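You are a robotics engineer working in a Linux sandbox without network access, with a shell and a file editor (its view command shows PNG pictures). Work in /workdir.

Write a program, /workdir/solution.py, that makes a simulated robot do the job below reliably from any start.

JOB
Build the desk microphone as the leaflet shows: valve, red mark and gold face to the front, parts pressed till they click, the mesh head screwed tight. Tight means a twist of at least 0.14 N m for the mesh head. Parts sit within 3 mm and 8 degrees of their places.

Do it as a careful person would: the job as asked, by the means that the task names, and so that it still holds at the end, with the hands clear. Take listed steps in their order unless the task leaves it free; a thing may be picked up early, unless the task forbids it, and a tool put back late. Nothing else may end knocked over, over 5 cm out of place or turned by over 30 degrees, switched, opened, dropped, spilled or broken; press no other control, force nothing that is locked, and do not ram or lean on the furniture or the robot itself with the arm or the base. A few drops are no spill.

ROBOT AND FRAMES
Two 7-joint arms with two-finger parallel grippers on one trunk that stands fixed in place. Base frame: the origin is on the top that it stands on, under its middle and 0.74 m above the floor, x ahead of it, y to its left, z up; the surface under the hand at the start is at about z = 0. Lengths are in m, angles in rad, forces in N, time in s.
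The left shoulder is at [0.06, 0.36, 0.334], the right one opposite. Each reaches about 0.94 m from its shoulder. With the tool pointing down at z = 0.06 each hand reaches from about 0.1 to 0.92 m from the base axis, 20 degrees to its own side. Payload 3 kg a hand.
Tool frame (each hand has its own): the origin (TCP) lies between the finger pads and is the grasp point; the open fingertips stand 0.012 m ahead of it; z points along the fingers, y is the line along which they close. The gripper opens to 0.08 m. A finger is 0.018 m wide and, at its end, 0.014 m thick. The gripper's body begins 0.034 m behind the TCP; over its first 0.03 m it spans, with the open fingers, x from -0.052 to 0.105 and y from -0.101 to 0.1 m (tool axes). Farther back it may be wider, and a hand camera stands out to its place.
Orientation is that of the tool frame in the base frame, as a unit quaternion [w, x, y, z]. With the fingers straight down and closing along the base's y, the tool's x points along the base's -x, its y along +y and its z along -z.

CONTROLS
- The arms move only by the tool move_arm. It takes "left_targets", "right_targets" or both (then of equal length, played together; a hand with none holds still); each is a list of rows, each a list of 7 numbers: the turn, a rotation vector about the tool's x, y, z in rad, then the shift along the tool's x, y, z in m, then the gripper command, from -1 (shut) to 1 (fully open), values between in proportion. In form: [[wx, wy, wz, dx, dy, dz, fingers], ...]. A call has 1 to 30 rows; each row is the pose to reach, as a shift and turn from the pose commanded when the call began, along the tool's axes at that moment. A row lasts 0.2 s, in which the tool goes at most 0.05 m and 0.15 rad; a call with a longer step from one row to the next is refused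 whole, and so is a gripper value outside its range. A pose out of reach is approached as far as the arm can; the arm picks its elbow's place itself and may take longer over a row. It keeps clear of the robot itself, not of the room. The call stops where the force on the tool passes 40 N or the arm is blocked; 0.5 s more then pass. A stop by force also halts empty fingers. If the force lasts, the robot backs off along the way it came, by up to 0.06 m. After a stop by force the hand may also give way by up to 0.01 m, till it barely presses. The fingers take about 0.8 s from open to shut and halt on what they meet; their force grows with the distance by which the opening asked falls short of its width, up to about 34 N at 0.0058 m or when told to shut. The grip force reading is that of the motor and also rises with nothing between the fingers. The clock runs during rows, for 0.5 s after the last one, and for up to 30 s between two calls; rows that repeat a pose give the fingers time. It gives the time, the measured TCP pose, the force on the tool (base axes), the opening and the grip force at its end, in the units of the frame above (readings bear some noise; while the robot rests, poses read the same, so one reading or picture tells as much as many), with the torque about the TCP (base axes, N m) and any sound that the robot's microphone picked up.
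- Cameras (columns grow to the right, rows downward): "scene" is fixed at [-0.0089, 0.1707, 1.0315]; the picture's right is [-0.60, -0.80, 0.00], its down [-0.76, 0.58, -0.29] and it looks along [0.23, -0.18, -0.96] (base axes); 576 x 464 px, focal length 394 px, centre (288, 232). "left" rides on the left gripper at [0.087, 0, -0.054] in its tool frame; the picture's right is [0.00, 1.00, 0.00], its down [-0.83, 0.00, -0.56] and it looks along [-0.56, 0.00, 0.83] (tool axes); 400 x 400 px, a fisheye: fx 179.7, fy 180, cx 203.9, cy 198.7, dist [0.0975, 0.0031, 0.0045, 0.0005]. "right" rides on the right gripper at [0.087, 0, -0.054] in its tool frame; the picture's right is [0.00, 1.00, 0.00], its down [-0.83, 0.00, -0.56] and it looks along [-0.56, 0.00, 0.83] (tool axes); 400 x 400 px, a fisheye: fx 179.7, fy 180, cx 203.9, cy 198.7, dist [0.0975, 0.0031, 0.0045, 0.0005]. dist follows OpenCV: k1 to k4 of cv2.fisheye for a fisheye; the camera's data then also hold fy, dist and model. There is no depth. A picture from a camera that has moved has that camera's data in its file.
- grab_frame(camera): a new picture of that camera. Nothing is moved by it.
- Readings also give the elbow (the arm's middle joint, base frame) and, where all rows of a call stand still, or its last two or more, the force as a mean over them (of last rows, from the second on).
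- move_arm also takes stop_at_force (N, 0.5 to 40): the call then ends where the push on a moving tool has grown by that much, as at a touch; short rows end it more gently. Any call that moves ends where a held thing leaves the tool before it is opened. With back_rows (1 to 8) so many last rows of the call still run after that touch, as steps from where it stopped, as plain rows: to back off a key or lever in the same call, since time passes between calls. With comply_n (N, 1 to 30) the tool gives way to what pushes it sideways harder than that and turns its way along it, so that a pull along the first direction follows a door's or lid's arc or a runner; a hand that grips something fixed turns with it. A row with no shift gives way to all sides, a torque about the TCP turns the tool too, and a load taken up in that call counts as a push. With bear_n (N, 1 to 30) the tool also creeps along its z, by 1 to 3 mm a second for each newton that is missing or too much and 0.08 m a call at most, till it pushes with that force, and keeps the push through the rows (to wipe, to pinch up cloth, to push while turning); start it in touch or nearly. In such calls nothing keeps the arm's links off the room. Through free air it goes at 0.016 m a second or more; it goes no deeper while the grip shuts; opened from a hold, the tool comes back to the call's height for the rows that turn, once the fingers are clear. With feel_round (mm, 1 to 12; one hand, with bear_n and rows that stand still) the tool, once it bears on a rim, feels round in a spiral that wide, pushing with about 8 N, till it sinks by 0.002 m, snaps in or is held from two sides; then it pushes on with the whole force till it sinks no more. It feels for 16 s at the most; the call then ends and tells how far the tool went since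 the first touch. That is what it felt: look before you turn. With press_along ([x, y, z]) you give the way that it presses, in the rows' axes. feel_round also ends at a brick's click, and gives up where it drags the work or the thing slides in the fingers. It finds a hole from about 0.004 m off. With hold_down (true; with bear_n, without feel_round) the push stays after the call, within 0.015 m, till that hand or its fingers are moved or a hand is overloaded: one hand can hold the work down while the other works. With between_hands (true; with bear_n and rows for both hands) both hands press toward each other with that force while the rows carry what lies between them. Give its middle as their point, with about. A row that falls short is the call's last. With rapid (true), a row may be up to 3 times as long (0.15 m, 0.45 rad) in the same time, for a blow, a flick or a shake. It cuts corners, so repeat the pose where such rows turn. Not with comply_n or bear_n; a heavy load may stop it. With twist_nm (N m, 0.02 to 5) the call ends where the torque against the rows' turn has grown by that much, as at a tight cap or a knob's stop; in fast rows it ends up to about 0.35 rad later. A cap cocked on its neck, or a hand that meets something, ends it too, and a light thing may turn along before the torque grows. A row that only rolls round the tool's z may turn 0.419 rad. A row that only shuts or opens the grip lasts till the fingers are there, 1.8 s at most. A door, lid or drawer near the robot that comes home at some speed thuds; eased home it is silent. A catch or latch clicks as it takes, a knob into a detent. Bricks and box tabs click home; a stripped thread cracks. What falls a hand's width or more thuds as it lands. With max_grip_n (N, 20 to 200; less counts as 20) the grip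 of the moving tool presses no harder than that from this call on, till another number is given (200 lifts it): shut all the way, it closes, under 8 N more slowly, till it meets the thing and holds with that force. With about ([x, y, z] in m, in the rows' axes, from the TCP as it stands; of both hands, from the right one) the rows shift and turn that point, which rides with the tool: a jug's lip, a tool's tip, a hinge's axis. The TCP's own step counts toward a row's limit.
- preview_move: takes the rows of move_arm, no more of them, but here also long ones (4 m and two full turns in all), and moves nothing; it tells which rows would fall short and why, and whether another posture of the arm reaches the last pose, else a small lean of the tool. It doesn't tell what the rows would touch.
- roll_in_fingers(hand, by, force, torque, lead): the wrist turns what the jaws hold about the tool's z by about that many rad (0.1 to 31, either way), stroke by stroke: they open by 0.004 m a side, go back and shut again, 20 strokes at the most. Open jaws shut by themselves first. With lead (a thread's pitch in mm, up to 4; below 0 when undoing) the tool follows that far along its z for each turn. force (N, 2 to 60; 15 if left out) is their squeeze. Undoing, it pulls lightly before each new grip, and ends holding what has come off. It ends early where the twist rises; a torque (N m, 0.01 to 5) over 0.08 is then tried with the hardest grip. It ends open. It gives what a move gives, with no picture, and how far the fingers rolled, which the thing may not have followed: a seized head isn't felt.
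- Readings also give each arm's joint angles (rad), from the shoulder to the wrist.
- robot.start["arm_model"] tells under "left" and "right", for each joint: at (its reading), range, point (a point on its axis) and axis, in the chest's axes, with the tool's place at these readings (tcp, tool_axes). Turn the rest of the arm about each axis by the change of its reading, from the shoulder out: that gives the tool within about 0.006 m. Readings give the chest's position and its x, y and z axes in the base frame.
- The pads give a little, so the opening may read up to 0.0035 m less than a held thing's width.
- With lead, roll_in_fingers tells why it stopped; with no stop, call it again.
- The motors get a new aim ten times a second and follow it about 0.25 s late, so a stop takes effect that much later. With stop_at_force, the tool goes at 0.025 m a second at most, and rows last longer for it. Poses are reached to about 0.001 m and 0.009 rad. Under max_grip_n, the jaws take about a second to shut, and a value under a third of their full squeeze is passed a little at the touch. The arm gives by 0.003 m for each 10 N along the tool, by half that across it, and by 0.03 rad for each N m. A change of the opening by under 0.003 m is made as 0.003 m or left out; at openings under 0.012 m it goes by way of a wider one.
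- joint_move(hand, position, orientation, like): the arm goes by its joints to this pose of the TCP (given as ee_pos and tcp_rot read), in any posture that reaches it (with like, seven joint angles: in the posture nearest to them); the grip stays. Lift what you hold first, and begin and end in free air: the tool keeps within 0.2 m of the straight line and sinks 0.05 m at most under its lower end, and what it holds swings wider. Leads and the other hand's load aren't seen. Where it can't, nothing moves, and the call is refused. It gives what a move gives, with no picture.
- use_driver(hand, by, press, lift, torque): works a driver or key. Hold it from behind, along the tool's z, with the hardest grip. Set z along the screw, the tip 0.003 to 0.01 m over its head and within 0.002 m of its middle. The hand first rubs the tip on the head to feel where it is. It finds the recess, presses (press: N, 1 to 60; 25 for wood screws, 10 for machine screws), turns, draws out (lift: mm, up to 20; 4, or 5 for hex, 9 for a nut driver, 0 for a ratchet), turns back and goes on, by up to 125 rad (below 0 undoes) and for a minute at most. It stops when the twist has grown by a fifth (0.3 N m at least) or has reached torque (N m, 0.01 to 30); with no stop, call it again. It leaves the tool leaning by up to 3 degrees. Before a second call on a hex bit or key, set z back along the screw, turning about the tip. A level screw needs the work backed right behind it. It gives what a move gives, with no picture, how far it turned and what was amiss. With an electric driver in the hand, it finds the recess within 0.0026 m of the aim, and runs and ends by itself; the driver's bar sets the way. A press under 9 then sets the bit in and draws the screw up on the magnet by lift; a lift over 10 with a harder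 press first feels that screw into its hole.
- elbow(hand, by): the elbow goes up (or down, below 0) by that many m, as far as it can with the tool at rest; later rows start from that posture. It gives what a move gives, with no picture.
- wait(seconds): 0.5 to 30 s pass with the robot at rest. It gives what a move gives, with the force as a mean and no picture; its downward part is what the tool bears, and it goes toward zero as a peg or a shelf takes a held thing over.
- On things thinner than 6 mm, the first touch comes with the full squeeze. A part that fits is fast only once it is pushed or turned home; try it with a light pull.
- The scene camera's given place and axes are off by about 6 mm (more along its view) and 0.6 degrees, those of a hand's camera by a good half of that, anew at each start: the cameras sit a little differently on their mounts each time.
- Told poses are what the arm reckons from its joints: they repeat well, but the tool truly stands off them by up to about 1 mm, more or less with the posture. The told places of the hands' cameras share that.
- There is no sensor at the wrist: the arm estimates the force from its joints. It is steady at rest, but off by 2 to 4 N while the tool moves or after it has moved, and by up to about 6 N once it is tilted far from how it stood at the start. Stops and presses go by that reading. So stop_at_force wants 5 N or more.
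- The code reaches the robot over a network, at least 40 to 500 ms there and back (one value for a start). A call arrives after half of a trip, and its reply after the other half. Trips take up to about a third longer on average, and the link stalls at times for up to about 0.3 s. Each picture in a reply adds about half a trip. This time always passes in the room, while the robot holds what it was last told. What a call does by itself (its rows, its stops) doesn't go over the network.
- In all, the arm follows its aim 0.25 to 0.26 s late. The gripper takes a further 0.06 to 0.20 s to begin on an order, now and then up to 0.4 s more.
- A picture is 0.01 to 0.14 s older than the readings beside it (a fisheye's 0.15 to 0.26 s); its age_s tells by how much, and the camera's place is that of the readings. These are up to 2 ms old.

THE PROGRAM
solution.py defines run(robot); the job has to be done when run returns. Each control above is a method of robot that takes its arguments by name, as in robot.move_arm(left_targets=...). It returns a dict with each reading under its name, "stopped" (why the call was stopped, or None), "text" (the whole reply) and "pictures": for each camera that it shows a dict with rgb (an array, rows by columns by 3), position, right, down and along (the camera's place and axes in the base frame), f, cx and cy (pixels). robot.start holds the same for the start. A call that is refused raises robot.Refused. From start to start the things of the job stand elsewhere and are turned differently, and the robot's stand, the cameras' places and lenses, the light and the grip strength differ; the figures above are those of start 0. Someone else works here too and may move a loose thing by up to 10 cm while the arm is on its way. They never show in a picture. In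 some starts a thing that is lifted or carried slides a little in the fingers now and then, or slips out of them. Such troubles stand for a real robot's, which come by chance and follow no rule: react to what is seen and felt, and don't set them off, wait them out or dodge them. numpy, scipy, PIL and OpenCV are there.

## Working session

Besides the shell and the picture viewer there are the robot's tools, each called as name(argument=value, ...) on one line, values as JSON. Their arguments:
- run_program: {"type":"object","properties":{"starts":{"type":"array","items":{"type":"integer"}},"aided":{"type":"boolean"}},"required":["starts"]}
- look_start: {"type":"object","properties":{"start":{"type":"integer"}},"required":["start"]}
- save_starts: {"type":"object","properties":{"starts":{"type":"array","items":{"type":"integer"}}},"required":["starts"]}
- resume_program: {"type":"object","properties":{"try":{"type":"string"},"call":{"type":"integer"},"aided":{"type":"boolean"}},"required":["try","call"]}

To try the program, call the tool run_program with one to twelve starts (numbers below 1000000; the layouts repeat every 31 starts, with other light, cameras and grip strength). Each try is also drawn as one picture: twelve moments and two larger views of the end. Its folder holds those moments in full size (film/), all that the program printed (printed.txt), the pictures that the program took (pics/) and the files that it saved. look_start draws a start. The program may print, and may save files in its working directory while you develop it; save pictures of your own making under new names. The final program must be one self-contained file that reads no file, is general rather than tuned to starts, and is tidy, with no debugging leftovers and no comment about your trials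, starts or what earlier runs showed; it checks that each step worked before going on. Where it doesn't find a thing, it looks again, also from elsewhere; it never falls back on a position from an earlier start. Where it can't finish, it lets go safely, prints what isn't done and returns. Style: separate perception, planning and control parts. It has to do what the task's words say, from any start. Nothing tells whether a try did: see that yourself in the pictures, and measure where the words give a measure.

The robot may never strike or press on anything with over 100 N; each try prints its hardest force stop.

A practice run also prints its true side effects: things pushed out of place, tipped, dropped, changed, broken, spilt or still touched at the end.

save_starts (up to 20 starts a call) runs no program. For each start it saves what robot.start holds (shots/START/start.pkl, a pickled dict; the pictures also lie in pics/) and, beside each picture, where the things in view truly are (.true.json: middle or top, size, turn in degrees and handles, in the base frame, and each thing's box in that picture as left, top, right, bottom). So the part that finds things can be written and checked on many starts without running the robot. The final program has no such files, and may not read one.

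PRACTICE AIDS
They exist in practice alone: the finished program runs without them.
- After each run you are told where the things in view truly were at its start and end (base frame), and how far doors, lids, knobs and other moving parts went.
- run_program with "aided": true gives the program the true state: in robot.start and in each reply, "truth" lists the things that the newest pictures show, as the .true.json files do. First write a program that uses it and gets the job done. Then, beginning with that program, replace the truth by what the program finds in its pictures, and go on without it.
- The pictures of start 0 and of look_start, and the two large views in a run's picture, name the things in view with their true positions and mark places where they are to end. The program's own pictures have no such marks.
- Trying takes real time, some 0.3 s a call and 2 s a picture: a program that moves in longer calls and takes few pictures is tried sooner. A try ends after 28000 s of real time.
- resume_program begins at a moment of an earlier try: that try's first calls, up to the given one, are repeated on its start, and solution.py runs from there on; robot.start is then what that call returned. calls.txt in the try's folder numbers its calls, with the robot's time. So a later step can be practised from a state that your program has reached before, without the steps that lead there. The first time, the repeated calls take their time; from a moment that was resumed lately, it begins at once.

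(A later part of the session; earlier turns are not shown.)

```bash
cd /workdir && cat src/4_planning.py
```

```text
# ======================================================================================
# Planning
# ======================================================================================

# The right arm as (offset, rise, twist) for each joint; the left arm is its mirror image.
LINKS = ((0, 0.333, 0), (0, 0, -90), (0, 0.316, 90), (0.0825, 0, 90),
         (-0.0825, 0.384, -90), (0, 0, 90), (0.088, 0, 90))
JOINT_SIGNS = np.array([1, 1, 1, -1, 1, -1, 1])
JOINT_ZEROS = np.array([0, 0, 0, 0, 0, math.pi, math.pi / 4])
JOINT_RANGES = np.array([(-2.862, 2.862), (-1.728, 1.728), (-2.862, 2.862), (0.105, 3.037),
                         (-2.862, 2.862), (-0.576, 3.124), (-3.648, 2.077)])
JOINT_RESERVE = 0.1
ARM_BASE = pose((0.06, -0.36, 0.001))
FLANGE_TO_TOOL = pose((0, 0, 0.207), (0, 0, 0.75 * math.pi))
MIRROR = np.diag([1.0, -1.0, 1.0, 1.0])
TOOL = 8  # index of the tool among an arm's frames

# Balls (x, y, z, radius) that fill each link, in its frame.
LINK_BALLS = (
    ((0, 0, 50, 72), (-80, 0, 40, 70), (0, 0, 100, 62)),
    ((0, -70, 0, 60), (0, -30, 0, 60), (0, -20, -60, 60), (0, 0, -120, 58), (0, 0, -170, 56)),
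    ((0, 0, 30, 60), (0, 0, 70, 60), (0, -60, 20, 60), (0, -120, 0, 58), (0, -170, 0, 56)),
    ((0, 0, -60, 55), (0, 0, -100, 57), (40, 20, -30, 55), (82, 60, 0, 52), (82, 20, 0, 55)),
    ((0, 0, 20, 55), (0, 0, 60, 52), (-40, 30, 20, 55), (-82, 95, 0, 57), (-82, 60, 0, 55)),
    ((0, 40, 0, 50), (0, 80, 0, 50), (0, 0, -220, 57), (0, 40, -180, 45), (0, 70, -140, 35),
     (0, 85, -100, 33), (0, 90, -60, 35)),
    ((0, 0, 10, 50), (45, 0, 0, 45), (88, 35, 0, 47), (88, -10, 0, 47)),
    ((0, 0, 75, 46), (30, 30, 80, 25), (50, 50, 85, 20)),
)
GRIPPER_BALLS = (
    [(x, y, -46, 12) for x in (-9, 9) for y in range(-90, 91, 18)]
    + [(0, y, -76, 25) for y in (-77, -55, 55, 77)] + [(0, y, -80, 30) for y in (-26, 0, 26)]
    + [(x, y, -92, 16) for x in (-7, 7) for y in (-88, -66, 66, 88)]
    + [(-41, y, z, 12) for y in (-11, 11) for z in (-50, -68)]
    + [(88, 0, -58, 20), (62, 0, -72, 8), (44, 0, -79, 8)]
)

REST_POSTURE = np.array([0.6, -0.35, -0.6, 1.55, 0.0, 1.7, 0.0])  # high above the bench
EASY_POSTURE = np.array([0.9, 0.0, 0.0, 2.3, 0.0, 0.8, 0.0])
POSTURE_WEIGHTS = np.array([0.5, 0.5, 0.7, 0.1, 0.7, 0.2, 0.15])
AMPLE = 0.02  # more slack than this is no better
FAR = 0.04


def other_hand(hand):
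    return HANDS[1 - HANDS.index(hand)]


def link_pose(index, angle):
    offset, rise, twist = LINKS[index]
    ct, st = math.cos(math.radians(twist)), math.sin(math.radians(twist))
    c, s, one = np.cos(angle), np.sin(angle), np.ones_like(angle)
    rows = ((c, -s, 0 * one, offset * one), (s * ct, c * ct, -st * one, -rise * st * one),
            (s * st, c * st, ct * one, rise * ct * one), (0 * one, 0 * one, 0 * one, one))
    return np.stack([np.stack(row, -1) for row in rows], -2)


def arm_frames(hand, joints):
    """Poses of the base, the seven links and the tool, for one posture or many."""
    angles = np.asarray(joints) * JOINT_SIGNS + JOINT_ZEROS
    frames = [np.broadcast_to(ARM_BASE, angles.shape[:-1] + (4, 4))]
    for index in range(7):
        frames.append(frames[-1] @ link_pose(index, angles[..., index]))
    frames = np.stack(frames + [frames[-1] @ FLANGE_TO_TOOL], -3)
    if hand == "left":
        frames = MIRROR @ frames
        frames[..., TOOL, :, :] = frames[..., TOOL, :, :] @ MIRROR
    return frames


def postures(hand, tool, step=0.12):
    """Postures that reach a tool pose, on four branches for each angle of the last joint.

    The order is the same for every pose; rows that are out of reach hold NaN.
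    """
    tool = MIRROR @ tool @ MIRROR if hand == "left" else tool
    low, high = JOINT_RANGES[:, 0] + JOINT_RESERVE, JOINT_RANGES[:, 1] - JOINT_RESERVE
    q7 = np.arange(low[6] + 0.01, high[6], step) + JOINT_ZEROS[6]
    wrist = tool @ inverse(FLANGE_TO_TOOL) @ inverse(link_pose(6, q7))
    shoulder = ARM_BASE[:3, 3] + UP * LINKS[0][1]
    span = np.einsum("nji,nj->ni", wrist[:, :3, :3], shoulder - wrist[:, :3, 3])
    bend, upper, fore = LINKS[3][0], LINKS[2][1], LINKS[4][1]
    first, second = math.hypot(upper, bend), math.hypot(fore, bend)
    found = []
    with np.errstate(invalid="ignore"):
        q4 = (-math.atan2(bend, upper) - math.atan2(bend, fore)
              - np.arccos((length(span) ** 2 - first ** 2 - second ** 2) / (2 * first * second)))
        across = bend - bend * np.cos(q4) - upper * np.sin(q4)
        along = bend * np.sin(q4) - upper * np.cos(q4) - fore
        roll = np.arcsin(span[:, 2] / across)
        for q5 in (roll, math.pi - roll):
            q6 = np.arctan2(along, across * np.cos(q5)) - np.arctan2(span[:, 1], span[:, 0])
            lower = link_pose(3, q4) @ link_pose(4, q5) @ link_pose(5, q6)
            turn = wrist[:, :3, :3] @ lower[:, :3, :3].transpose(0, 2, 1)
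            for sign in (1, -1):
                q1 = np.arctan2(sign * turn[:, 1, 2], sign * turn[:, 0, 2])
                q3 = np.arctan2(sign * turn[:, 2, 1], -sign * turn[:, 2, 0])
                found.append(np.stack([q1, sign * np.arccos(turn[:, 2, 2]), q3, q4, q5, q6, q7], 1))
    middle = JOINT_RANGES.mean(1)
    joints = middle + wrapped((np.vstack(found) - JOINT_ZEROS) * JOINT_SIGNS - middle)
    joints[~((joints > low) & (joints < high)).all(1)] = np.nan
    return joints


def tool_balls(gap):
    """Balls (in metres) that fill the gripper, opened by gap."""
    side = gap / 2 / MM
    fingers = [(x, sign * (side + out), z, radius) for sign in (1, -1) for x, out, z, radius in
               ((-2, 7, 5, 7), (2, 7, 5, 7), (0, 8, -7, 9), (0, 14, -20, 11), (0, 14, -31, 12))]
    return np.array(GRIPPER_BALLS + fingers) * MM


def filling_balls(body):
    """Balls that fill a body's solids roughly, in the axes that its pose is given in."""
    balls = []
    for solid in body.solids:
        half = solid.extent
        radius = max(min(half), 3 * MM)
        steps = [np.linspace(-1, 1, math.ceil(max(h - radius, 0) / radius * 1.5) + 1) * max(h - radius, 0)
                 for h in half]
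        centres = np.stack(np.meshgrid(*steps), -1).reshape(-1, 3)
        centres = centres[solid.distance(carried(solid.pose, centres)) < -0.8 * min(min(half), radius)]
        balls.append(np.column_stack([carried(body.pose @ solid.pose, centres), np.full(len(centres), radius)]))
    return np.vstack(balls)


ARM_BALLS = np.array([ball for balls in LINK_BALLS for ball in balls]) * MM
BALL_LINKS = np.array([link for link, balls in enumerate(LINK_BALLS) for _ in balls])


def arm_centres(frames):
    local = np.column_stack([ARM_BALLS[:, :3], np.ones(len(ARM_BALLS))])
    return np.einsum("...kij,kj->...ki", frames[..., BALL_LINKS, :3, :], local)


def gap_between(centres, radii, other_centres, other_radii):
    """The least distance between two sets of balls, for each posture."""
    other_centres = np.broadcast_to(other_centres, centres.shape[:-2] + other_centres.shape[-2:])
    square = ((centres ** 2).sum(-1)[..., None] + (other_centres ** 2).sum(-1)[..., None, :]
              - 2 * centres @ np.swapaxes(other_centres, -1, -2))
    return (np.sqrt(np.maximum(square, 0)) - radii[:, None] - other_radii).min((-1, -2))


class Space:
    """What one arm has to keep clear of. Slack is the distance left beyond the safety margins."""

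    def __init__(self, hand, obstacles, other_joints, gap, load=None, barred=()):
        self.hand, self.obstacles = hand, obstacles
        self.barred = barred  # tool poses that the robot would not go to
        self.bounds = np.array([body.bounds() for body in obstacles])
        self.tool = tool_balls(gap)
        self.load = np.zeros((0, 4)) if load is None else filling_balls(load)
        frames = arm_frames(other_hand(hand), other_joints)
        other_tool = tool_balls(0.08)[::3]
        self.other_centres = np.vstack([arm_centres(frames), carried(frames[TOOL], other_tool[:, :3])])
        self.other_radii = np.concatenate([ARM_BALLS[:, 3], other_tool[:, 3] + 0.01])

    def distance(self, centres, radii):
        """The balls' least distance from the obstacles, for each posture; far ones are left out."""
        least = np.full(centres.shape[:-2], FAR)
        low, high = (centres - radii[:, None]).min((0, 1)), (centres + radii[:, None]).max((0, 1))
        near = length(np.maximum(np.maximum(self.bounds[:, 0] - high, low - self.bounds[:, 1]), 0)) < FAR
        for index in np.flatnonzero(near):
            least = np.minimum(least, (self.obstacles[index].distance(centres) - radii).min(-1))
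        return least

    def tool_slack(self, tools):
        """Slack of the gripper and its load alone, for tool poses."""
        balls = np.vstack([self.tool, self.load])
        centres = np.einsum("nij,kj->nki", tools[:, :3, :3], balls[:, :3]) + tools[:, None, :3, 3]
        radii, body, own = balls[:, 3], slice(len(GRIPPER_BALLS)), slice(len(self.tool))
        return np.min([self.distance(centres, radii) - 0.003,
                       (centres[:, body, 2] - radii[body]).min(-1) - 0.004,
                       20 * (centres[:, own, 2] - radii[own]).min(-1),
                       (MAST.distance(centres) - radii).min(-1) - 0.004,
                       (MAST_BRACKET.distance(centres) - radii).min(-1) + 0.001,
                       (ARM_GUARDS.distance(centres[:, own]) - radii[own]).min(-1) - 0.002], 0)

    def bars(self, tool):
        return any(np.less(apart(tool, barred), (0.03, 0.12)).all() for barred in self.barred)

    def arm_slack(self, joints):
        """Slack of the links against the room, and of the whole arm against the robot."""
        frames = arm_frames(self.hand, joints)
        centres, radii = arm_centres(frames), ARM_BALLS[:, 3]
        tools, balls = frames[:, TOOL], np.vstack([self.tool, self.load])
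        gripper = np.einsum("nij,kj->nki", tools[:, :3, :3], balls[:, :3]) + tools[:, None, :3, 3]
        moving, outer, inner, fore = BALL_LINKS >= 3, BALL_LINKS >= 5, BALL_LINKS <= 2, BALL_LINKS == 5
        return np.min([
            self.distance(centres[:, moving], radii[moving]) - 0.015,
            (centres[:, moving, 2] - radii[moving]).min(-1) - 0.02,
            (MAST.distance(centres[:, moving]) - radii[moving]).min(-1) - 0.008,
            (MAST_BRACKET.distance(centres[:, moving]) - radii[moving]).min(-1) - 0.004,
            (ARM_GUARDS.distance(centres[:, outer]) - radii[outer]).min(-1) - 0.002,
            gap_between(centres[:, moving], radii[moving], self.other_centres, self.other_radii) - 0.012,
            gap_between(gripper, balls[:, 3], self.other_centres, self.other_radii) - 0.012,
            gap_between(centres[:, outer], radii[outer], centres[:, inner], radii[inner]) - 0.012,
            gap_between(gripper, balls[:, 3], centres[:, inner], radii[inner]) - 0.012,
            gap_between(gripper, balls[:, 3], centres[:, fore], radii[fore]) - 0.002], 0)

    def slack(self, joints):
        joints = np.atleast_2d(joints)
        tools = arm_frames(self.hand, joints)[:, TOOL]
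        slack = np.minimum(self.arm_slack(joints), self.tool_slack(tools))
        balls = np.vstack([self.tool, self.load])
        lowest = (tools[:, 2, :3] @ balls[:, :3].T + tools[:, 2, 3:] - balls[:, 3]).min(-1)
        return np.minimum(slack, lowest - 0.01)

    def stroke(self, tools, near=None):
        """The best posture to begin a straight move through tool poses: (cost, slack, posture)."""
        joints = np.stack([postures(self.hand, tool) for tool in tools])
        smooth = np.abs(np.diff(joints, axis=0)).max((0, 2), initial=0) < 0.5
        joints = joints[:, smooth & ~np.isnan(joints).any((0, 2))]
        if not joints.shape[1]:
            return math.inf, -math.inf, None
        slack = self.arm_slack(joints.reshape(-1, 7)).reshape(joints.shape[:2]).min(0)
        reserve = np.minimum(joints - JOINT_RANGES[:, 0], JOINT_RANGES[:, 1] - joints).min((0, 2))
        cost = (slack_cost(slack) + 0.25 * np.abs(joints[0] - EASY_POSTURE) @ POSTURE_WEIGHTS
                + 2 * np.maximum(0.35 - reserve, 0))
        if near is not None:
            cost += 0.1 * np.abs(joints[0] - near).sum(1)
        best = cost.argmin()
        return cost[best], slack[best], joints[0, best]

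    def passable(self, start, goal, least):
        count = max(2, math.ceil(np.abs(goal - start).max() / 0.03))
        line = start + np.linspace(0, 1, count + 1)[:, None] * (goal - start)
        from_ends = np.minimum(np.abs(line - start).max(1), np.abs(line - goal).max(1))
        return bool((self.slack(line) >= least + np.minimum(0.04 * from_ends, 0.008)).all())

    def route(self, start, goal):
        """Postures that lead from start to goal by straight joint moves, or None."""
        if self.slack(start)[0] < -0.006:
            return self.route_from_above(start, goal)
        least = min(0.0, *self.slack([start, goal])) - 0.001
        if self.passable(start, goal, least):
            return [goal]
        random = np.random.default_rng(0)
        trees = [[(start, None)], [(goal, None)]]
        low, high = JOINT_RANGES[:, 0] + JOINT_RESERVE, JOINT_RANGES[:, 1] - JOINT_RESERVE
        for attempt in range(400):
            grown, facing = trees[attempt % 2], trees[1 - attempt % 2]
            if attempt < 16:
                root = grown[0][0]
                aim = self.nearest(raised(arm_frames(self.hand, root)[TOOL], 0.04 * (1 + attempt // 2)), root)
            else:
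                aim = grown[random.integers(len(grown))][0] + random.normal(0, random.uniform(0.1, 0.6), 7)
            if aim is None or self.slack(aim := np.clip(aim, low, high))[0] < 0.005:
                continue
            parent = min(grown, key=lambda node: length(node[0] - aim))
            if not self.passable(parent[0], aim, least):
                continue
            grown.append((aim, parent))
            for partner in sorted(facing, key=lambda node: length(node[0] - aim))[:2]:
                if self.passable(aim, partner[0], least):
                    ends = (grown[-1], partner) if attempt % 2 == 0 else (partner, grown[-1])
                    return self.shortened(lineage(ends[0])[::-1] + lineage(ends[1]), least)[1:]
        return None

    def route_from_above(self, start, goal):
        """A route that first rises straight out of what may stand around the tool."""
        tool, rise = arm_frames(self.hand, start)[TOOL], [start]
        for height in np.arange(0.02, 0.25, 0.02):
            if (posture := self.nearest(raised(tool, height), rise[-1])) is None:
                break
            rise.append(posture)
            if self.slack(posture)[0] >= 0:
                onward = self.route(posture, goal)
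                return onward and rise[1:] + onward
        return None

    def nearest(self, tool, joints):
        """The posture nearest to joints that reaches a tool pose, or None."""
        options = postures(self.hand, tool, 0.04)
        options = options[~np.isnan(options).any(1)]
        return options[length(options - joints).argmin()] if len(options) else None

    def shortened(self, path, least):
        short = [0]
        while short[-1] < len(path) - 1:
            here = short[-1]
            short.append(next((k for k in range(len(path) - 1, here + 1, -1)
                               if self.passable(path[here], path[k], least)), here + 1))
        return [path[k] for k in short]


def lineage(node):
    return [node[0]] + (lineage(node[1]) if node[1] else [])


def slack_cost(slack):
    return 2 * (np.maximum(AMPLE - slack, 0) / AMPLE) ** 2 + 3 * np.maximum(1 - slack / MM, 0)


def direct_legs(hand, start, goal):
    """Splits a straight joint move into legs on which the tool stays near its own straight line."""
    share = np.linspace(0, 1, 13)[:, None]
    track = arm_frames(hand, start + share * (goal - start))[:, TOOL, :3, 3]
    bow = length(track - track[0] - share * (track[-1] - track[0])).max()
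    sag = min(track[0, 2], track[-1, 2]) - track[:, 2].min()
    if bow < 0.12 and sag < 0.03:
        return [goal]
    middle = (start + goal) / 2
    return direct_legs(hand, start, middle) + direct_legs(hand, middle, goal)


def tool_pose(position, yaw, pitch=0.0):
    """Fingers down, the camera trailing the heading yaw; pitch swings the fingers toward that heading."""
    return pose(position, (0, 0, yaw)) @ pose(turn=(0, math.pi - pitch, 0))


def look_pose(target, distance, heading, tilt, ahead):
    """The tool pose from which the camera sees a target. Angles are in degrees.

    The line of sight has that heading and that tilt from straight down; it lies ahead of the fingers' direction.
    """
    heading, tilt, ahead = np.radians([heading, tilt, ahead])
    tool = tool_pose((0, 0, 0), heading, tilt - ahead)
    sight = tool_pose((0, 0, 0), heading, tilt)[:3, 2]
    return pose(target - distance * sight - carried(tool, CAMERA[:3, 3])) @ tool


PITCHES = np.radians([0, 10, -10, 20, -20, 25, 30, -30, -40, 40, -50, -55])
LOOK_HEIGHT = 0.105     # at this height the fingers pass over every loose part
HOVER = 0.025           # how far a carried part stays above what takes it
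PARKING_SPOTS = [np.array([x, y]) for x in np.arange(0.18, 0.41, 0.02) for y in np.arange(-0.22, 0.25, 0.02)]


@dataclass
class Stroke:
    """A straight way down: from a posture at some height to the tool pose low."""
    low: np.ndarray
    height: float
    posture: np.ndarray = None
    cost: float = math.inf
    slack: float = -math.inf


def pick_opening(hold):
    return min(0.08, (hold.width + 16) * MM)


def release_opening(hold):
    return min(0.08, (hold.width + 10) * MM)


def grip_pose(hold, heading, pitch):
    """The tool in the part's frame. A leaning finger is drawn back, so that its tip stays where it was."""
    dip = max(12 * math.cos(pitch) + 9 * abs(math.sin(pitch)) - 12, 0)
    back = pose(np.array([-6 * math.sin(pitch) - hold.setback, 0, dip]) * MM)
    return pose(np.array(hold.point) * MM, (0, 0, math.radians(heading))) @ back @ tool_pose((0, 0, 0), 0, pitch)


def best_stroke(space, low, height, near=None, least=-0.003):
    tools = np.array([raised(low, height * share) for share in (1, 0.66, 0.33, 0)])
    tool_slack = space.tool_slack(tools).min()
    if tool_slack < least or space.bars(low):
        return Stroke(low, height)
    cost, arm_slack, posture = space.stroke(tools[[0, 3]] if height < 0.1 else tools, near)
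    if arm_slack < least:
        return Stroke(low, height)
    return Stroke(low, height, posture, cost + float(slack_cost(tool_slack)), min(tool_slack, arm_slack))


def cheapest(options):
    return min(options, key=lambda option: option.cost)


@dataclass
class Transfer:
    """How a hand takes a part and where it sets it down."""
    hand: str = None
    hold: Hold = None
    take: Stroke = None
    target: np.ndarray = None
    cost: float = math.inf


def plan_transfer(part, hold, source, targets, spaces):
    """The best way to take a part at source and set it at one of the targets, given two spaces for each hand."""
    best = Transfer()
    for pitch, (source_space, target_space) in itertools.product(PITCHES, spaces):
        shallow = pitch > 0 and not hold.flat  # the camera then tells distances badly
        if (lean_cost := (9 if shallow else 3) * pitch ** 2) >= best.cost:
            continue
        grips = [grip_pose(hold, heading, pitch) for heading in hold.headings]
        rise = max(0.05, LOOK_HEIGHT - (source @ grips[0])[2, 3])
        takes = [best_stroke(source_space, source @ grip, rise) for grip in grips]
        for target in targets:
            if cheapest(takes).cost + lean_cost >= best.cost:
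                break
            sets = [best_stroke(target_space, target @ grip, part.entry * MM + HOVER) for grip in grips]
            for take, set_down in zip(takes, sets) if part.keyed else itertools.product(takes, sets):
                if (cost := take.cost + set_down.cost + lean_cost) < best.cost:
                    cost += 0.08 * np.abs(take.posture - set_down.posture).sum()
                    best = cheapest([best, Transfer(source_space.hand, hold, take, target, cost)])
    return best


def righted(thing, spots, share):
    """Poses in which a fallen part drops upright on a spot, leaning by a share of the angle that would tip it."""
    half_height, radius = -thing.rest[0, 3], thing.rest[2, 3]
    rim = pose((radius, 0, 0))
    tipped = rim @ pose(turn=(0, share * math.atan2(radius, half_height), 0)) @ inverse(rim) @ inverse(thing.rest)
    return [standing(*spot, yaw) @ tipped for spot in spots for yaw in np.radians(np.arange(0, 360, 30))]


def plan_setting(part, held, target, space, near):
    """The best way down to target for a part that sits in the tool's frame at held."""
    yaws = [0] if part.keyed else np.radians(ANY_SIDE)
    return cheapest(best_stroke(space, target @ standing(0, 0, yaw) @ inverse(held), part.entry * MM + HOVER,
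                                near, least=-0.005) for yaw in yaws)


def probe_offsets(part):
    """Where to try a part that meets a rim: along the camera's heading, where it is least sure, and across."""
    step = 0.8 if part is BOARD else 1.1
    offsets = [(along * step, across * 1.3) for across, count in ((0, 4.2), (1, 2.5), (-1, 2.5), (2, 0), (-2, 0))
               for along in range(-int(count / step), int(count / step) + 1)]
    return np.array(sorted(offsets, key=lambda offset: math.hypot(offset[0] / 2, offset[1]))) * MM


def parking_spots(obstacles, count):
    """The places on the bench that have the most room around them."""
    points = np.column_stack([PARKING_SPOTS, np.full(len(PARKING_SPOTS), 0.01)])
    room = np.min([body.distance(points) for body in [*obstacles, MAST, ARM_GUARDS]], 0)
    spots = []
    for index in np.argsort(-room):
        if room[index] > 0.05 and all(length(points[index, :2] - spot) > 0.05 for spot in spots):
            spots.append(points[index, :2])
    return spots[:count]


@dataclass
class Sweep:
    """A way down with the tool upright, and how far the last joint may turn the tool on from there."""
    hand: str = None
    stroke: Stroke = None
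    span: float = 0.0
    cost: float = math.inf


def spun(hand, joints, angle):
    """The posture with the tool turned about its z by the last joint alone."""
    return joints + np.eye(7)[6] * (angle if hand == "right" else -angle)


def plan_sweep(space, point, front):
    """The best posture for turning something at a point, with the camera near the heading front."""
    angles, best = np.arange(17) * 0.1, Sweep()
    low, high = JOINT_RANGES[6] + (JOINT_RESERVE, -JOINT_RESERVE)
    for turn in np.radians(np.arange(-180, 180, 15)):
        stroke = best_stroke(space, tool_pose(point, front + turn), 0.045)
        if stroke.posture is None:
            continue
        joints = np.array([spun(space.hand, space.nearest(stroke.low, stroke.posture), angle) for angle in angles])
        free = (low < joints[:, 6]) & (joints[:, 6] < high) & (space.slack(joints) > -0.001)
        span = 0.1 * (np.argmin([*free, False]) - 1)
        if span >= 0.9:
            best = cheapest([best, Sweep(space.hand, stroke, span, stroke.cost + 0.5 * abs(turn) - 2 * span)])
    return best
```

```bash
cd /workdir && cat src/5_control.py; sed -n 1,330p src/6_job.py
```

```text
# ======================================================================================
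# Control
# ======================================================================================

REFUSED = "the robot refused the move"
FELL_SHORT = "the pose is out of reach"
GRIP_STIFFNESS = 34 / 0.0058  # N for each metre by which the opening asked falls short of the thing's width
ARM_GIVE = np.array([0.15, 0.15, 0.3]) * MM  # for each newton on the tool, along its axes


class Trouble(Exception):
    """A step went wrong in a way that calls for a fresh look and another try."""


class Defect(Exception):
    """The work is faulty in a way that another try would not mend."""


def brief(stopped):
    """The gist of the robot's words on why it stopped."""
    return stopped.split(": ", 1)[-1].split(";")[0]


class Rig:
    """The robot and its latest readings."""

    def __init__(self, robot):
        self.robot, self.readings = robot, robot.start
        self.latched = 0  # latches heard to take, less those heard to come loose
        self.arms = {hand: Arm(self, hand) for hand in HANDS}

    def call(self, control, **arguments):
        self.readings = getattr(self.robot, control)(**arguments)
        self.listen(self.readings)
        return self.readings

    def listen(self, reply):
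        sounds = str(reply.get("heard", ""))
        self.latched += sounds.count("snap") - sounds.count("pop")

    def picture(self, camera):
        self.call("wait", seconds=0.5)
        reply = self.robot.grab_frame(camera=camera)
        self.listen(reply)
        return {**reply["pictures"][camera], "camera": camera}


class Arm:
    """One arm. aim is the tool pose last commanded, which the robot holds to within its friction."""

    def __init__(self, rig, hand):
        self.rig, self.hand = rig, hand
        self.aim, self.opening = self.tool, self.gap
        self.mount = np.eye(4)  # takes the camera's told pose to its true one
        self.load = None        # the held body, in the tool's frame
        self.gripped = None     # the same, as it sat when the fingers closed
        self.barred = []        # tool poses that the robot would not go to

    def reading(self, name):
        return self.rig.readings[f"{self.hand}_{name}"]

    @property
    def tool(self):
        w, x, y, z = self.reading("tcp_rot")
        return pose(self.reading("ee_pos"), Rotation.from_quat([x, y, z, w]).as_rotvec())

    @property
    def joints(self):
        return np.array(self.reading("joint angles"))

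    @property
    def gap(self):
        return self.reading("finger_gap")

    @property
    def force(self):
        return np.array(self.reading("wrist_force"))

    def row(self, tool):
        change = inverse(self.aim) @ tool
        fingers = min(1.0, max(-1.0, self.opening / 0.04 - 1))
        return [*map(float, turn_of(change)), *map(float, change[:3, 3]), float(fingers)]

    def play(self, tools, **options):
        """Runs one call through tool poses on a straight line. Returns why it stopped, or None."""
        reply = self.rig.call("move_arm", **{f"{self.hand}_targets": [self.row(t) for t in tools]}, **options)
        stopped = reply["stopped"] or (FELL_SHORT if f"{self.hand} hand out of reach" in reply["text"] else None)
        if not stopped:
            self.aim = tools[-1]
        elif "on the row's line" in stopped:
            way = (tools[-1] - self.aim)[:3, 3]
            self.aim = between(self.aim, tools[-1], (self.tool - self.aim)[:3, 3] @ way / (way @ way + 1e-12))
        else:
            self.aim = self.tool
        return stopped

    def move(self, goal, speed, **options):
        """Moves the tool straight to a pose. Returns why it stopped, or None."""
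        shift, turn = apart(goal, self.aim)
        count = max(1, math.ceil(shift / (0.2 * speed)), math.ceil(turn / 0.06))
        tools = [between(self.aim, goal, k / count) for k in range(1, count + 1)]
        for first in range(0, count, 30):
            if stopped := self.play(tools[first:first + 30], **options):
                if stopped == FELL_SHORT:
                    self.barred.append(goal)
                return stopped
        return None

    def rise(self, height, speed=0.08, **options):
        return self.move(raised(self.aim, height), speed, **options)

    def settle(self, goal, speed, **options):
        """Moves to a pose and makes up for what the tool then still stands off it."""
        stopped = self.move(goal, speed, **options)
        error = (self.tool - goal)[:3, 3]
        if not stopped and length(error) > 0.5 * MM:
            self.aim = pose(0.8 * error) @ goal
            stopped = self.move(goal, speed)
        return stopped

    def fingers(self, opening, rows=1, **options):
        self.opening = opening
        return self.play([self.aim] * rows, **options)

    def push(self, force):
        """Presses straight down harder by a force, and gives way to what clearly pushes sideways."""
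        aside, axes = self.force[:2], self.aim[:3, :3]
        change = np.append(unit(aside) * max(length(aside) - 2, 0), -force)
        return self.move(pose(axes @ (ARM_GIVE * (change @ axes))) @ self.aim, 0.01)

    def ease(self):
        """Takes the aim back to where the tool stands, so that it presses no more."""
        return self.move(pose((self.tool - self.aim)[:3, 3]) @ self.aim, 0.02)

    def swing(self, joints, tool=None):
        """Moves by the joints to a posture, or to a tool pose near it. Returns why it stopped, or None."""
        tool = arm_frames(self.hand, joints)[TOOL] if tool is None else tool
        x, y, z, w = Rotation.from_matrix(tool[:3, :3]).as_quat().tolist()
        try:
            reply = self.rig.call("joint_move", hand=self.hand, position=tool[:3, 3].tolist(),
                                  orientation=[w, x, y, z], like=np.asarray(joints).tolist())
        except self.rig.robot.Refused:
            note('refused', hand=self.hand, start=self.joints, goal=joints, other=self.rig.arms[other_hand(self.hand)].joints)  #DEV
            return REFUSED
        self.aim = self.tool if reply["stopped"] else tool
        return reply["stopped"]

    def edge_to(self, joints):
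        """Moves to a posture near by. Close to the robot's body only straight moves are let through."""
        tool, stopped = arm_frames(self.hand, joints)[TOOL], self.swing(joints)
        if stopped == REFUSED and np.abs(joints - self.joints).max() < 0.12:
            return self.move(tool, 0.025, stop_at_force=15) and REFUSED
        return stopped

    def follow(self, path):
        """Moves through postures. Returns why it stopped, or None."""
        for goal in path:
            for leg in direct_legs(self.hand, self.joints, goal):
                stopped = self.swing(leg)
                if stopped == REFUSED:
                    steps = np.linspace(self.joints, leg, 5)[1:]
                    stopped = next(filter(None, map(self.edge_to, steps)), None)
                if stopped:
                    return stopped
        return None

    def look(self):
        """A fresh view from this hand's camera."""
        picture = self.rig.picture(self.hand)
        return View(picture, self.mount, [Body(gripper_solids(self.gap), self.tool), *ROBOT_BODY])
# ======================================================================================
# The job
# ======================================================================================

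LOOSE_PARTS = [part for part in STEPS if not part.slot]
MOVABLE = [FOOT, *LOOSE_PARTS, *FALLEN]

# Stand-ins for what has not been found yet.
UNSEEN_PARTS = Body([Block(250, -50, 0, 85, 440, 880)])
UNSEEN_LEAFLET = Body([Block(560, 0, 0, 266, 380, 1200)])
UNSEEN_RACK = Body([Block(315, -400, 0, 180, 60, 220), *(solid.moved(standing(0.315, -0.255)) for solid in ROOM)])


class Bench:
    """What is known of the things on the bench."""

    def __init__(self):
        self.places = {}        # of the things that stand on the bench or in the rack
        self.fitted = {}        # poses of the parts on the microphone, in the foot's frame
        self.last_seen = {}     # for things whose place is lost: near where to look first
        self.fell = set()       # parts that may have fallen over
        self.latches = 0        # how many should be heard to hold, with the parts fitted so far
        self.held = None
        self.foot_moved = False

    def find(self, thing, place):
        self.places[thing] = place
        self.last_seen.pop(thing.itself, None)
        self.foot_moved &= thing is not FOOT

    def lose(self, thing):
        """Notes that a thing is no longer where it stood."""
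        self.last_seen[thing.itself] = self.places[thing][:3, 3]
        if thing is FOOT:
            self.foot_moved = True
        else:
            del self.places[thing]

    def place(self, thing):
        return self.places[FOOT] @ self.fitted[thing] if thing in self.fitted else self.places[thing]

    def seat(self, part):
        return self.places[FOOT] @ pose(np.array(part.seat) * MM)

    def slot(self, part):
        return in_slot(part, self.places[RACK])

    def shape(self, thing):
        """The thing as it now looks: the foot comes with the parts on it."""
        if thing is not FOOT:
            return thing
        return replace(FOOT, solids=FOOT.solids + [solid.moved(place) for part, place in self.fitted.items()
                                                   for solid in part.solids])

    def missing(self):
        known = [thing.itself for thing in (*self.places, *self.fitted, self.held) if thing]
        return [FOOT] * self.foot_moved + [part for part in STEPS if part not in known]

    def lying(self, part):
        """The part's fallen form if it lies on its side, else None."""
        return next((thing for thing in FALLEN if thing.part is part and thing in self.places), None)

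    def bodies(self, *without):
        left_out = (*without, *self.fitted) if FOOT in without else without
        return [thing.at(self.place(thing)) for thing in (*self.places, *self.fitted) if thing not in left_out]

    def surroundings(self, *without):
        room = Body(ROOM, self.places[RACK]) if RACK in self.places else UNSEEN_RACK
        return self.bodies(*without) + [Body([solid], room.pose) for solid in room.solids]

    def obstacles(self, *without):
        bodies = self.surroundings(*without)
        if LEAFLET not in self.places:
            bodies.append(UNSEEN_LEAFLET)
        if self.missing():
            bodies.append(UNSEEN_PARTS)
        if RACK in self.places and (SCREEN in self.missing() or len(self.fitted) < STEPS.index(SCREEN)):
            bodies.append(Body(SCREEN_BERTH, self.slot(SCREEN)))
        if self.foot_moved:
            top = self.shape(FOOT).at(np.eye(4)).bounds()[1][2]
            bodies.append(Body([Round(0, 0, 0, top / MM, 160)], self.places[FOOT]))
        return bodies


class Pilot:
    """Takes the arms about, clear of everything on the bench."""

    SLIDE_ROOM = 15 * MM

    def __init__(self, rig, bench):
        self.arms, self.bench = rig.arms, bench

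    def space(self, arm):
        """The arm's room as things stand. A held part gets room below it, in case it slides."""
        other, load = self.arms[other_hand(arm.hand)], arm.load
        if load:
            load = Body(load.solids + [solid.moved(pose(-UP * self.SLIDE_ROOM)) for solid in load.solids], load.pose)
        return Space(arm.hand, self.bench.obstacles(), other.joints, arm.opening, load, arm.barred)

    def free_space(self, arm, gap, *without):
        """The room of the bare arm once it has the bench to itself."""
        return Space(arm.hand, self.bench.obstacles(*without), REST_POSTURE, gap, barred=arm.barred)

    def travel(self, arm, posture):
        path = self.space(arm).route(arm.joints, posture)
        path = fake_drop(self, arm, path)  #DEV
        stopped = arm.follow(path) if path else REFUSED
        if stopped:
            raise Trouble(f"the {arm.hand} arm did not get through: {brief(stopped)}")

    def rest(self, arm):
        if np.abs(arm.joints - REST_POSTURE).max() > 0.1:
            self.travel(arm, REST_POSTURE)

    def take_turn(self, arm):
        """Clears the bench for one arm."""
        self.rest(self.arms[other_hand(arm.hand)])

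    def approach(self, arm, stroke):
        """Goes to the top of a stroke. One that cannot be got to is barred for later plans."""
        self.take_turn(arm)
        try:
            self.travel(arm, stroke.posture)
        except Trouble as trouble:
            if REFUSED in str(trouble):
                arm.barred.append(stroke.low)
            raise

    def reach(self, arm, tool):
        """Goes to a tool pose if it is clear. Returns whether it got there."""
        stroke = best_stroke(self.space(arm), tool, 0, arm.joints, least=0)
        if stroke.posture is None:
            return False
        try:
            self.travel(arm, stroke.posture)
        except Trouble as trouble:
            log('TROUBLE', trouble)  #DEV
            return False
        return True


class Scout:
    """Finds the things with the hands' cameras and keeps the bench's record of them true."""

    OVERVIEWS = ({"right": (0.24, -0.22), "left": (0.24, 0.18)}, {"right": (0.27, -0.32), "left": (0.27, 0.02)})
    CALIBRATION_LOOKS = ((0.19, 0, 25, 20), (0.19, 70, 25, 25), (0.17, 140, 20, 15), (0.23, 70, 10, 5),
                         (0.17, -30, 35, 30), (0.2, 105, 15, 15), (0.2, 35, 30, 10), (0.22, -60, 20, 20))
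    SEARCH_SPOTS = [np.array([x, y, 0.02]) for x in (0.16, 0.34) for y in (0.22, -0.04, -0.3)]
    ACROSS_RACK = (0, 15, -15, 180, 165, -165)  # headings from which the flat parts show their faces

    def __init__(self, pilot):
        self.pilot, self.arms, self.bench = pilot, pilot.arms, pilot.bench

    def survey(self):
        """Measures both cameras and finds everything."""
        overviews = self.find_landmarks()
        views = [view for arm in self.arms.values() for view in self.calibrate(arm)]
        views += [View(view.picture, arm.mount, view.blockers) for arm, view in overviews]
        rack = filled_rack(self.bench.places[RACK])
        if view := self.peek(carried(rack.pose, UP * 0.03), headings=self.ACROSS_RACK):
            views.append(view)
            rack.pose = fit_along_rack(view, rack).pose
        found = fit(nearest_views(views, rack), rack, freedom(3 * MM, 1 * MM, yaw=0.003))
        log('rack', rack.pose, found.pose, found.support)  #DEV
        self.note_rack(found.pose)
        self.locate_missing(views)

    def note_rack(self, place):
        self.bench.places[RACK] = place
        self.bench.places.update({part: self.bench.slot(part) for part in STEPS if part.slot})

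    def find_landmarks(self):
        """Finds the foot, the leaflet and the rack from high above the bench. Returns the arms' views."""
        overviews = []
        for spots in self.OVERVIEWS:
            for hand, spot in spots.items():
                if self.pilot.reach(arm := self.arms[hand], tool_pose((*spot, 0.31), 0)):
                    overviews.append((arm, arm.look()))
            views = [view for _, view in overviews]
            foot, rack = search(views, [FOOT], ROBOT_BODY).get(FOOT), search_rack(views)
            leaflets = colour_peaks(views, LEAFLET, ROBOT_BODY, 1)
            log('landmarks', *[x for f in (foot, rack) if f for x in (f.pose, f.support)], *(leaflets[0] if leaflets else ()))  #DEV
            if foot and rack and leaflets and min(foot.support, rack.support) > 0.4:
                self.bench.places.update({FOOT: foot.pose, LEAFLET: leaflets[0][1]})
                self.note_rack(rack.pose)
                return overviews
        raise Trouble("the foot, the rack or the leaflet is not to be seen")

    def calibrate(self, arm):
        """Measures how a hand's camera sits on its mount, from looks at the foot. Returns those views."""
        self.pilot.take_turn(arm)
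        foot, views, pads = self.bench.places[FOOT], [], []
        side = -1 if arm.hand == "left" else 1
        for distance, heading, tilt, ahead in self.CALIBRATION_LOOKS:
            tool = look_pose(carried(foot, UP * 0.028), distance, side * heading, tilt, ahead)
            if len(views) < 5 and self.pilot.reach(arm, tool):
                views.append(arm.look())
                pads.append(Body(finger_pads(arm.gap), arm.tool))
        found = fit_mount(views, foot, pads) if len(views) >= 4 else None
        if found: log('calibrated', arm.hand, arm.mount @ found.mount, 'foot', found.pose, found.support, len(views))  #DEV
        if not found or found.support < 0.72:
            raise Trouble(f"the {arm.hand} camera's views of the foot do not agree")
        arm.mount, self.bench.places[FOOT] = arm.mount @ found.mount, found.pose
        return [view.remounted(found.mount) for view in views]

    def peek(self, target, earlier=(), headings=range(0, 360, 45), arms=()):
        """A slanting view of a point, away from where the earlier views were taken; None if out of reach."""
        in_the_way = [body for body in ROBOT_BODY + self.bench.bodies() if body.distance(target) > 0.015]
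        options = []
        for arm in arms or [arm for arm in self.arms.values() if arm.load] or self.arms.values():
            space = Space(arm.hand, self.bench.obstacles(), REST_POSTURE, arm.opening, arm.load)
            for distance, heading, (tilt, ahead) in itertools.product((0.2, 0.28, 0.4), headings, ((25, 20), (40, 25))):
                tool = look_pose(target, distance, heading, tilt, ahead)
                eye = carried(tool, CAMERA[:3, 3])
                if any(body.hides(target[None], eye, 0.005)[0] for body in in_the_way):
                    continue
                stroke = best_stroke(space, tool, 0, arm.joints, least=0)
                repeats = sum(length(view.eye - eye) < 0.08 for view in earlier)
                if stroke.posture is not None:
                    options.append((stroke.cost + 2 * repeats + 20 * distance - tilt / 20, arm, tool))
        for _, arm, tool in sorted(options, key=lambda option: option[0])[:3]:
            self.pilot.take_turn(arm)
            if self.pilot.reach(arm, tool):
                return self.look(arm)
        return None

    def look(self, arm):
        """A view that knows what the held part hides."""
        view = arm.look()
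        return view.behind([Body(arm.load.solids, arm.tool @ arm.load.pose)]) if arm.load else view

    def search(self, things, views):
        """Looks for things all over the bench and notes the places that are sure. Returns the doubtful places."""
        shapes = {self.bench.shape(thing): thing for thing in things}
        shapes.update({thing: thing for thing in FALLEN if thing.part in things and thing.part in self.bench.fell})
        views = [view.behind(self.bench.bodies(*things)) for view in views]
        doubtful = []
        others = ROBOT_BODY + self.bench.surroundings(*things)
        for shape, found in search(views, shapes, others, self.bench.places[RACK]).items():
            log('search', shape.name, found.pose, found.support, found.colour, found.close)  #DEV
            views_needed = 0 if shapes[shape] is FOOT else 2 if shape.itself in self.bench.fell else 1
            if (found.support >= 0.6 and found.close >= views_needed
                    or found.support >= 0.4 and found.merit >= 0.62 and found.close >= 3):
                self.bench.find(shapes[shape], found.pose)
            elif found.merit >= 0.42:
                doubtful.append(carried(found.pose, UP * 0.03))
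        return doubtful

    def locate_missing(self, views=()):
        """Finds every thing whose place is not known: looks closer at doubtful places, then all over the bench."""
        views, visited = list(views), []
        hints = [np.append(self.bench.last_seen[thing][:2], 0.02)
                 for thing in self.bench.missing() if thing in self.bench.last_seen]
        spots = hints + sorted(self.SEARCH_SPOTS, key=lambda spot: sum(length(spot - hint) for hint in hints))
        while self.bench.missing():
            doubtful = self.search(self.bench.missing(), views) if views else []
            targets = [spot for spot in doubtful if sum(length(spot - other) < 0.03 for other in visited) < 3]
            if not targets and self.bench.missing():
                if not spots:
                    self.start_afresh()
                targets = [spots.pop(0)]
            for target in targets:
                visited.append(target)
                if view := self.peek(target, views):
                    views.append(view)
                    self.drop_moved(view)

    def start_afresh(self):
        """A thing that is nowhere to be seen may have been taken for another one, so all are to be found anew."""
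        names = ", ".join(thing.name for thing in self.bench.missing())
        self.bench.fell.update(self.bench.missing())
        for thing in LOOSE_PARTS + FALLEN:
            if thing in self.bench.places:
                self.bench.lose(thing)
        raise Trouble(f"not to be seen: {names}")

    def drop_moved(self, view, target=None):
        """Refines the target's place and forgets those of things near by that have left them. Returns these things."""
        moved = []
        for thing, place in self.bench.places.items():
            if thing not in MOVABLE or thing is not target and length(place[:3, 3] - view.eye) > 0.3:
                continue
            clear = view.behind(self.bench.bodies(thing) + [part.at(self.bench.place(part))
                                                            for part in self.bench.fitted if thing is FOOT])
            found = fit_near(clear, thing, place)
            in_sight = found.count >= 20 and clear.sees(carried(place, UP[None] * thing.levels[-1] * MM))[0]
            if thing is target or found.support < 0.3 and in_sight: log('   check', thing.name, found.pose, found.support, found.count)  #DEV
            if thing is target and found.support >= (0.45 if thing is FOOT else 0.33):
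                self.bench.places[thing] = best_turn([clear], thing, found.pose) if thing is PLATE else found.pose
            elif thing is target and found.count >= 12 or in_sight and found.support < 0.2:
                moved.append(thing)
        for thing in moved:
            self.bench.lose(thing)
        return [thing.itself for thing in moved]

    def check_things(self, view, target=None):
        """Refines the target's place. Trouble if it or a thing near by has been moved."""
        if moved := self.drop_moved(view, target):
            self.search(moved, [view])
            raise Trouble("no longer in its place: " + ", ".join(thing.name for thing in moved))

    def see_standing(self, arm, part):
        """Where a part stands that is about to be taken, by a fresh look."""
        view = arm.look()
        note('standing', part=part.name, hand=arm.hand, mount=arm.mount, place=self.bench.places[part])  #DEV
        self.check_things(view, part)
        place = self.bench.places[part]
        if not part.slot:
            return place
        found = fit_racked(view.behind(self.bench.bodies(part)), part, place)
        log('   racked', found.pose, found.support, found.count)  #DEV
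        if found.support < 0.3:
            self.bench.lose(part)
            raise Trouble(f"the {part.name} is not in the rack")
        tipped = lean_of(found.pose) > 2 * part.lean + 0.03
        self.bench.places[part] = found.pose if tipped else upright(found.pose, 6 * MM)
        return self.bench.places[part]

    def see_between_fingers(self, arm, part):
        """Like see_standing, from close by. The shallower the view, the less it tells of the part's distance."""
        before, place = self.bench.places[part], self.see_standing(arm, part)
        sight = unit(place[:3, 3] - carried(arm.tool, CAMERA[:3, 3]))
        level, doubt = unit(sight * (1, 1, 0)), 0.4 / (0.4 + sight[2] ** 2)
        return pose(doubt * ((before - place)[:3, 3] @ level) * level) @ place

    def see_face(self, arm, part):
        """Measures a flat part's place along the rack, which the hand cannot see once it stands over the part."""
        place = self.bench.places[part]
        target = carried(place, UP * part.levels[0] * MM)
        if view := self.peek(target, headings=self.ACROSS_RACK, arms=[arm]):
```

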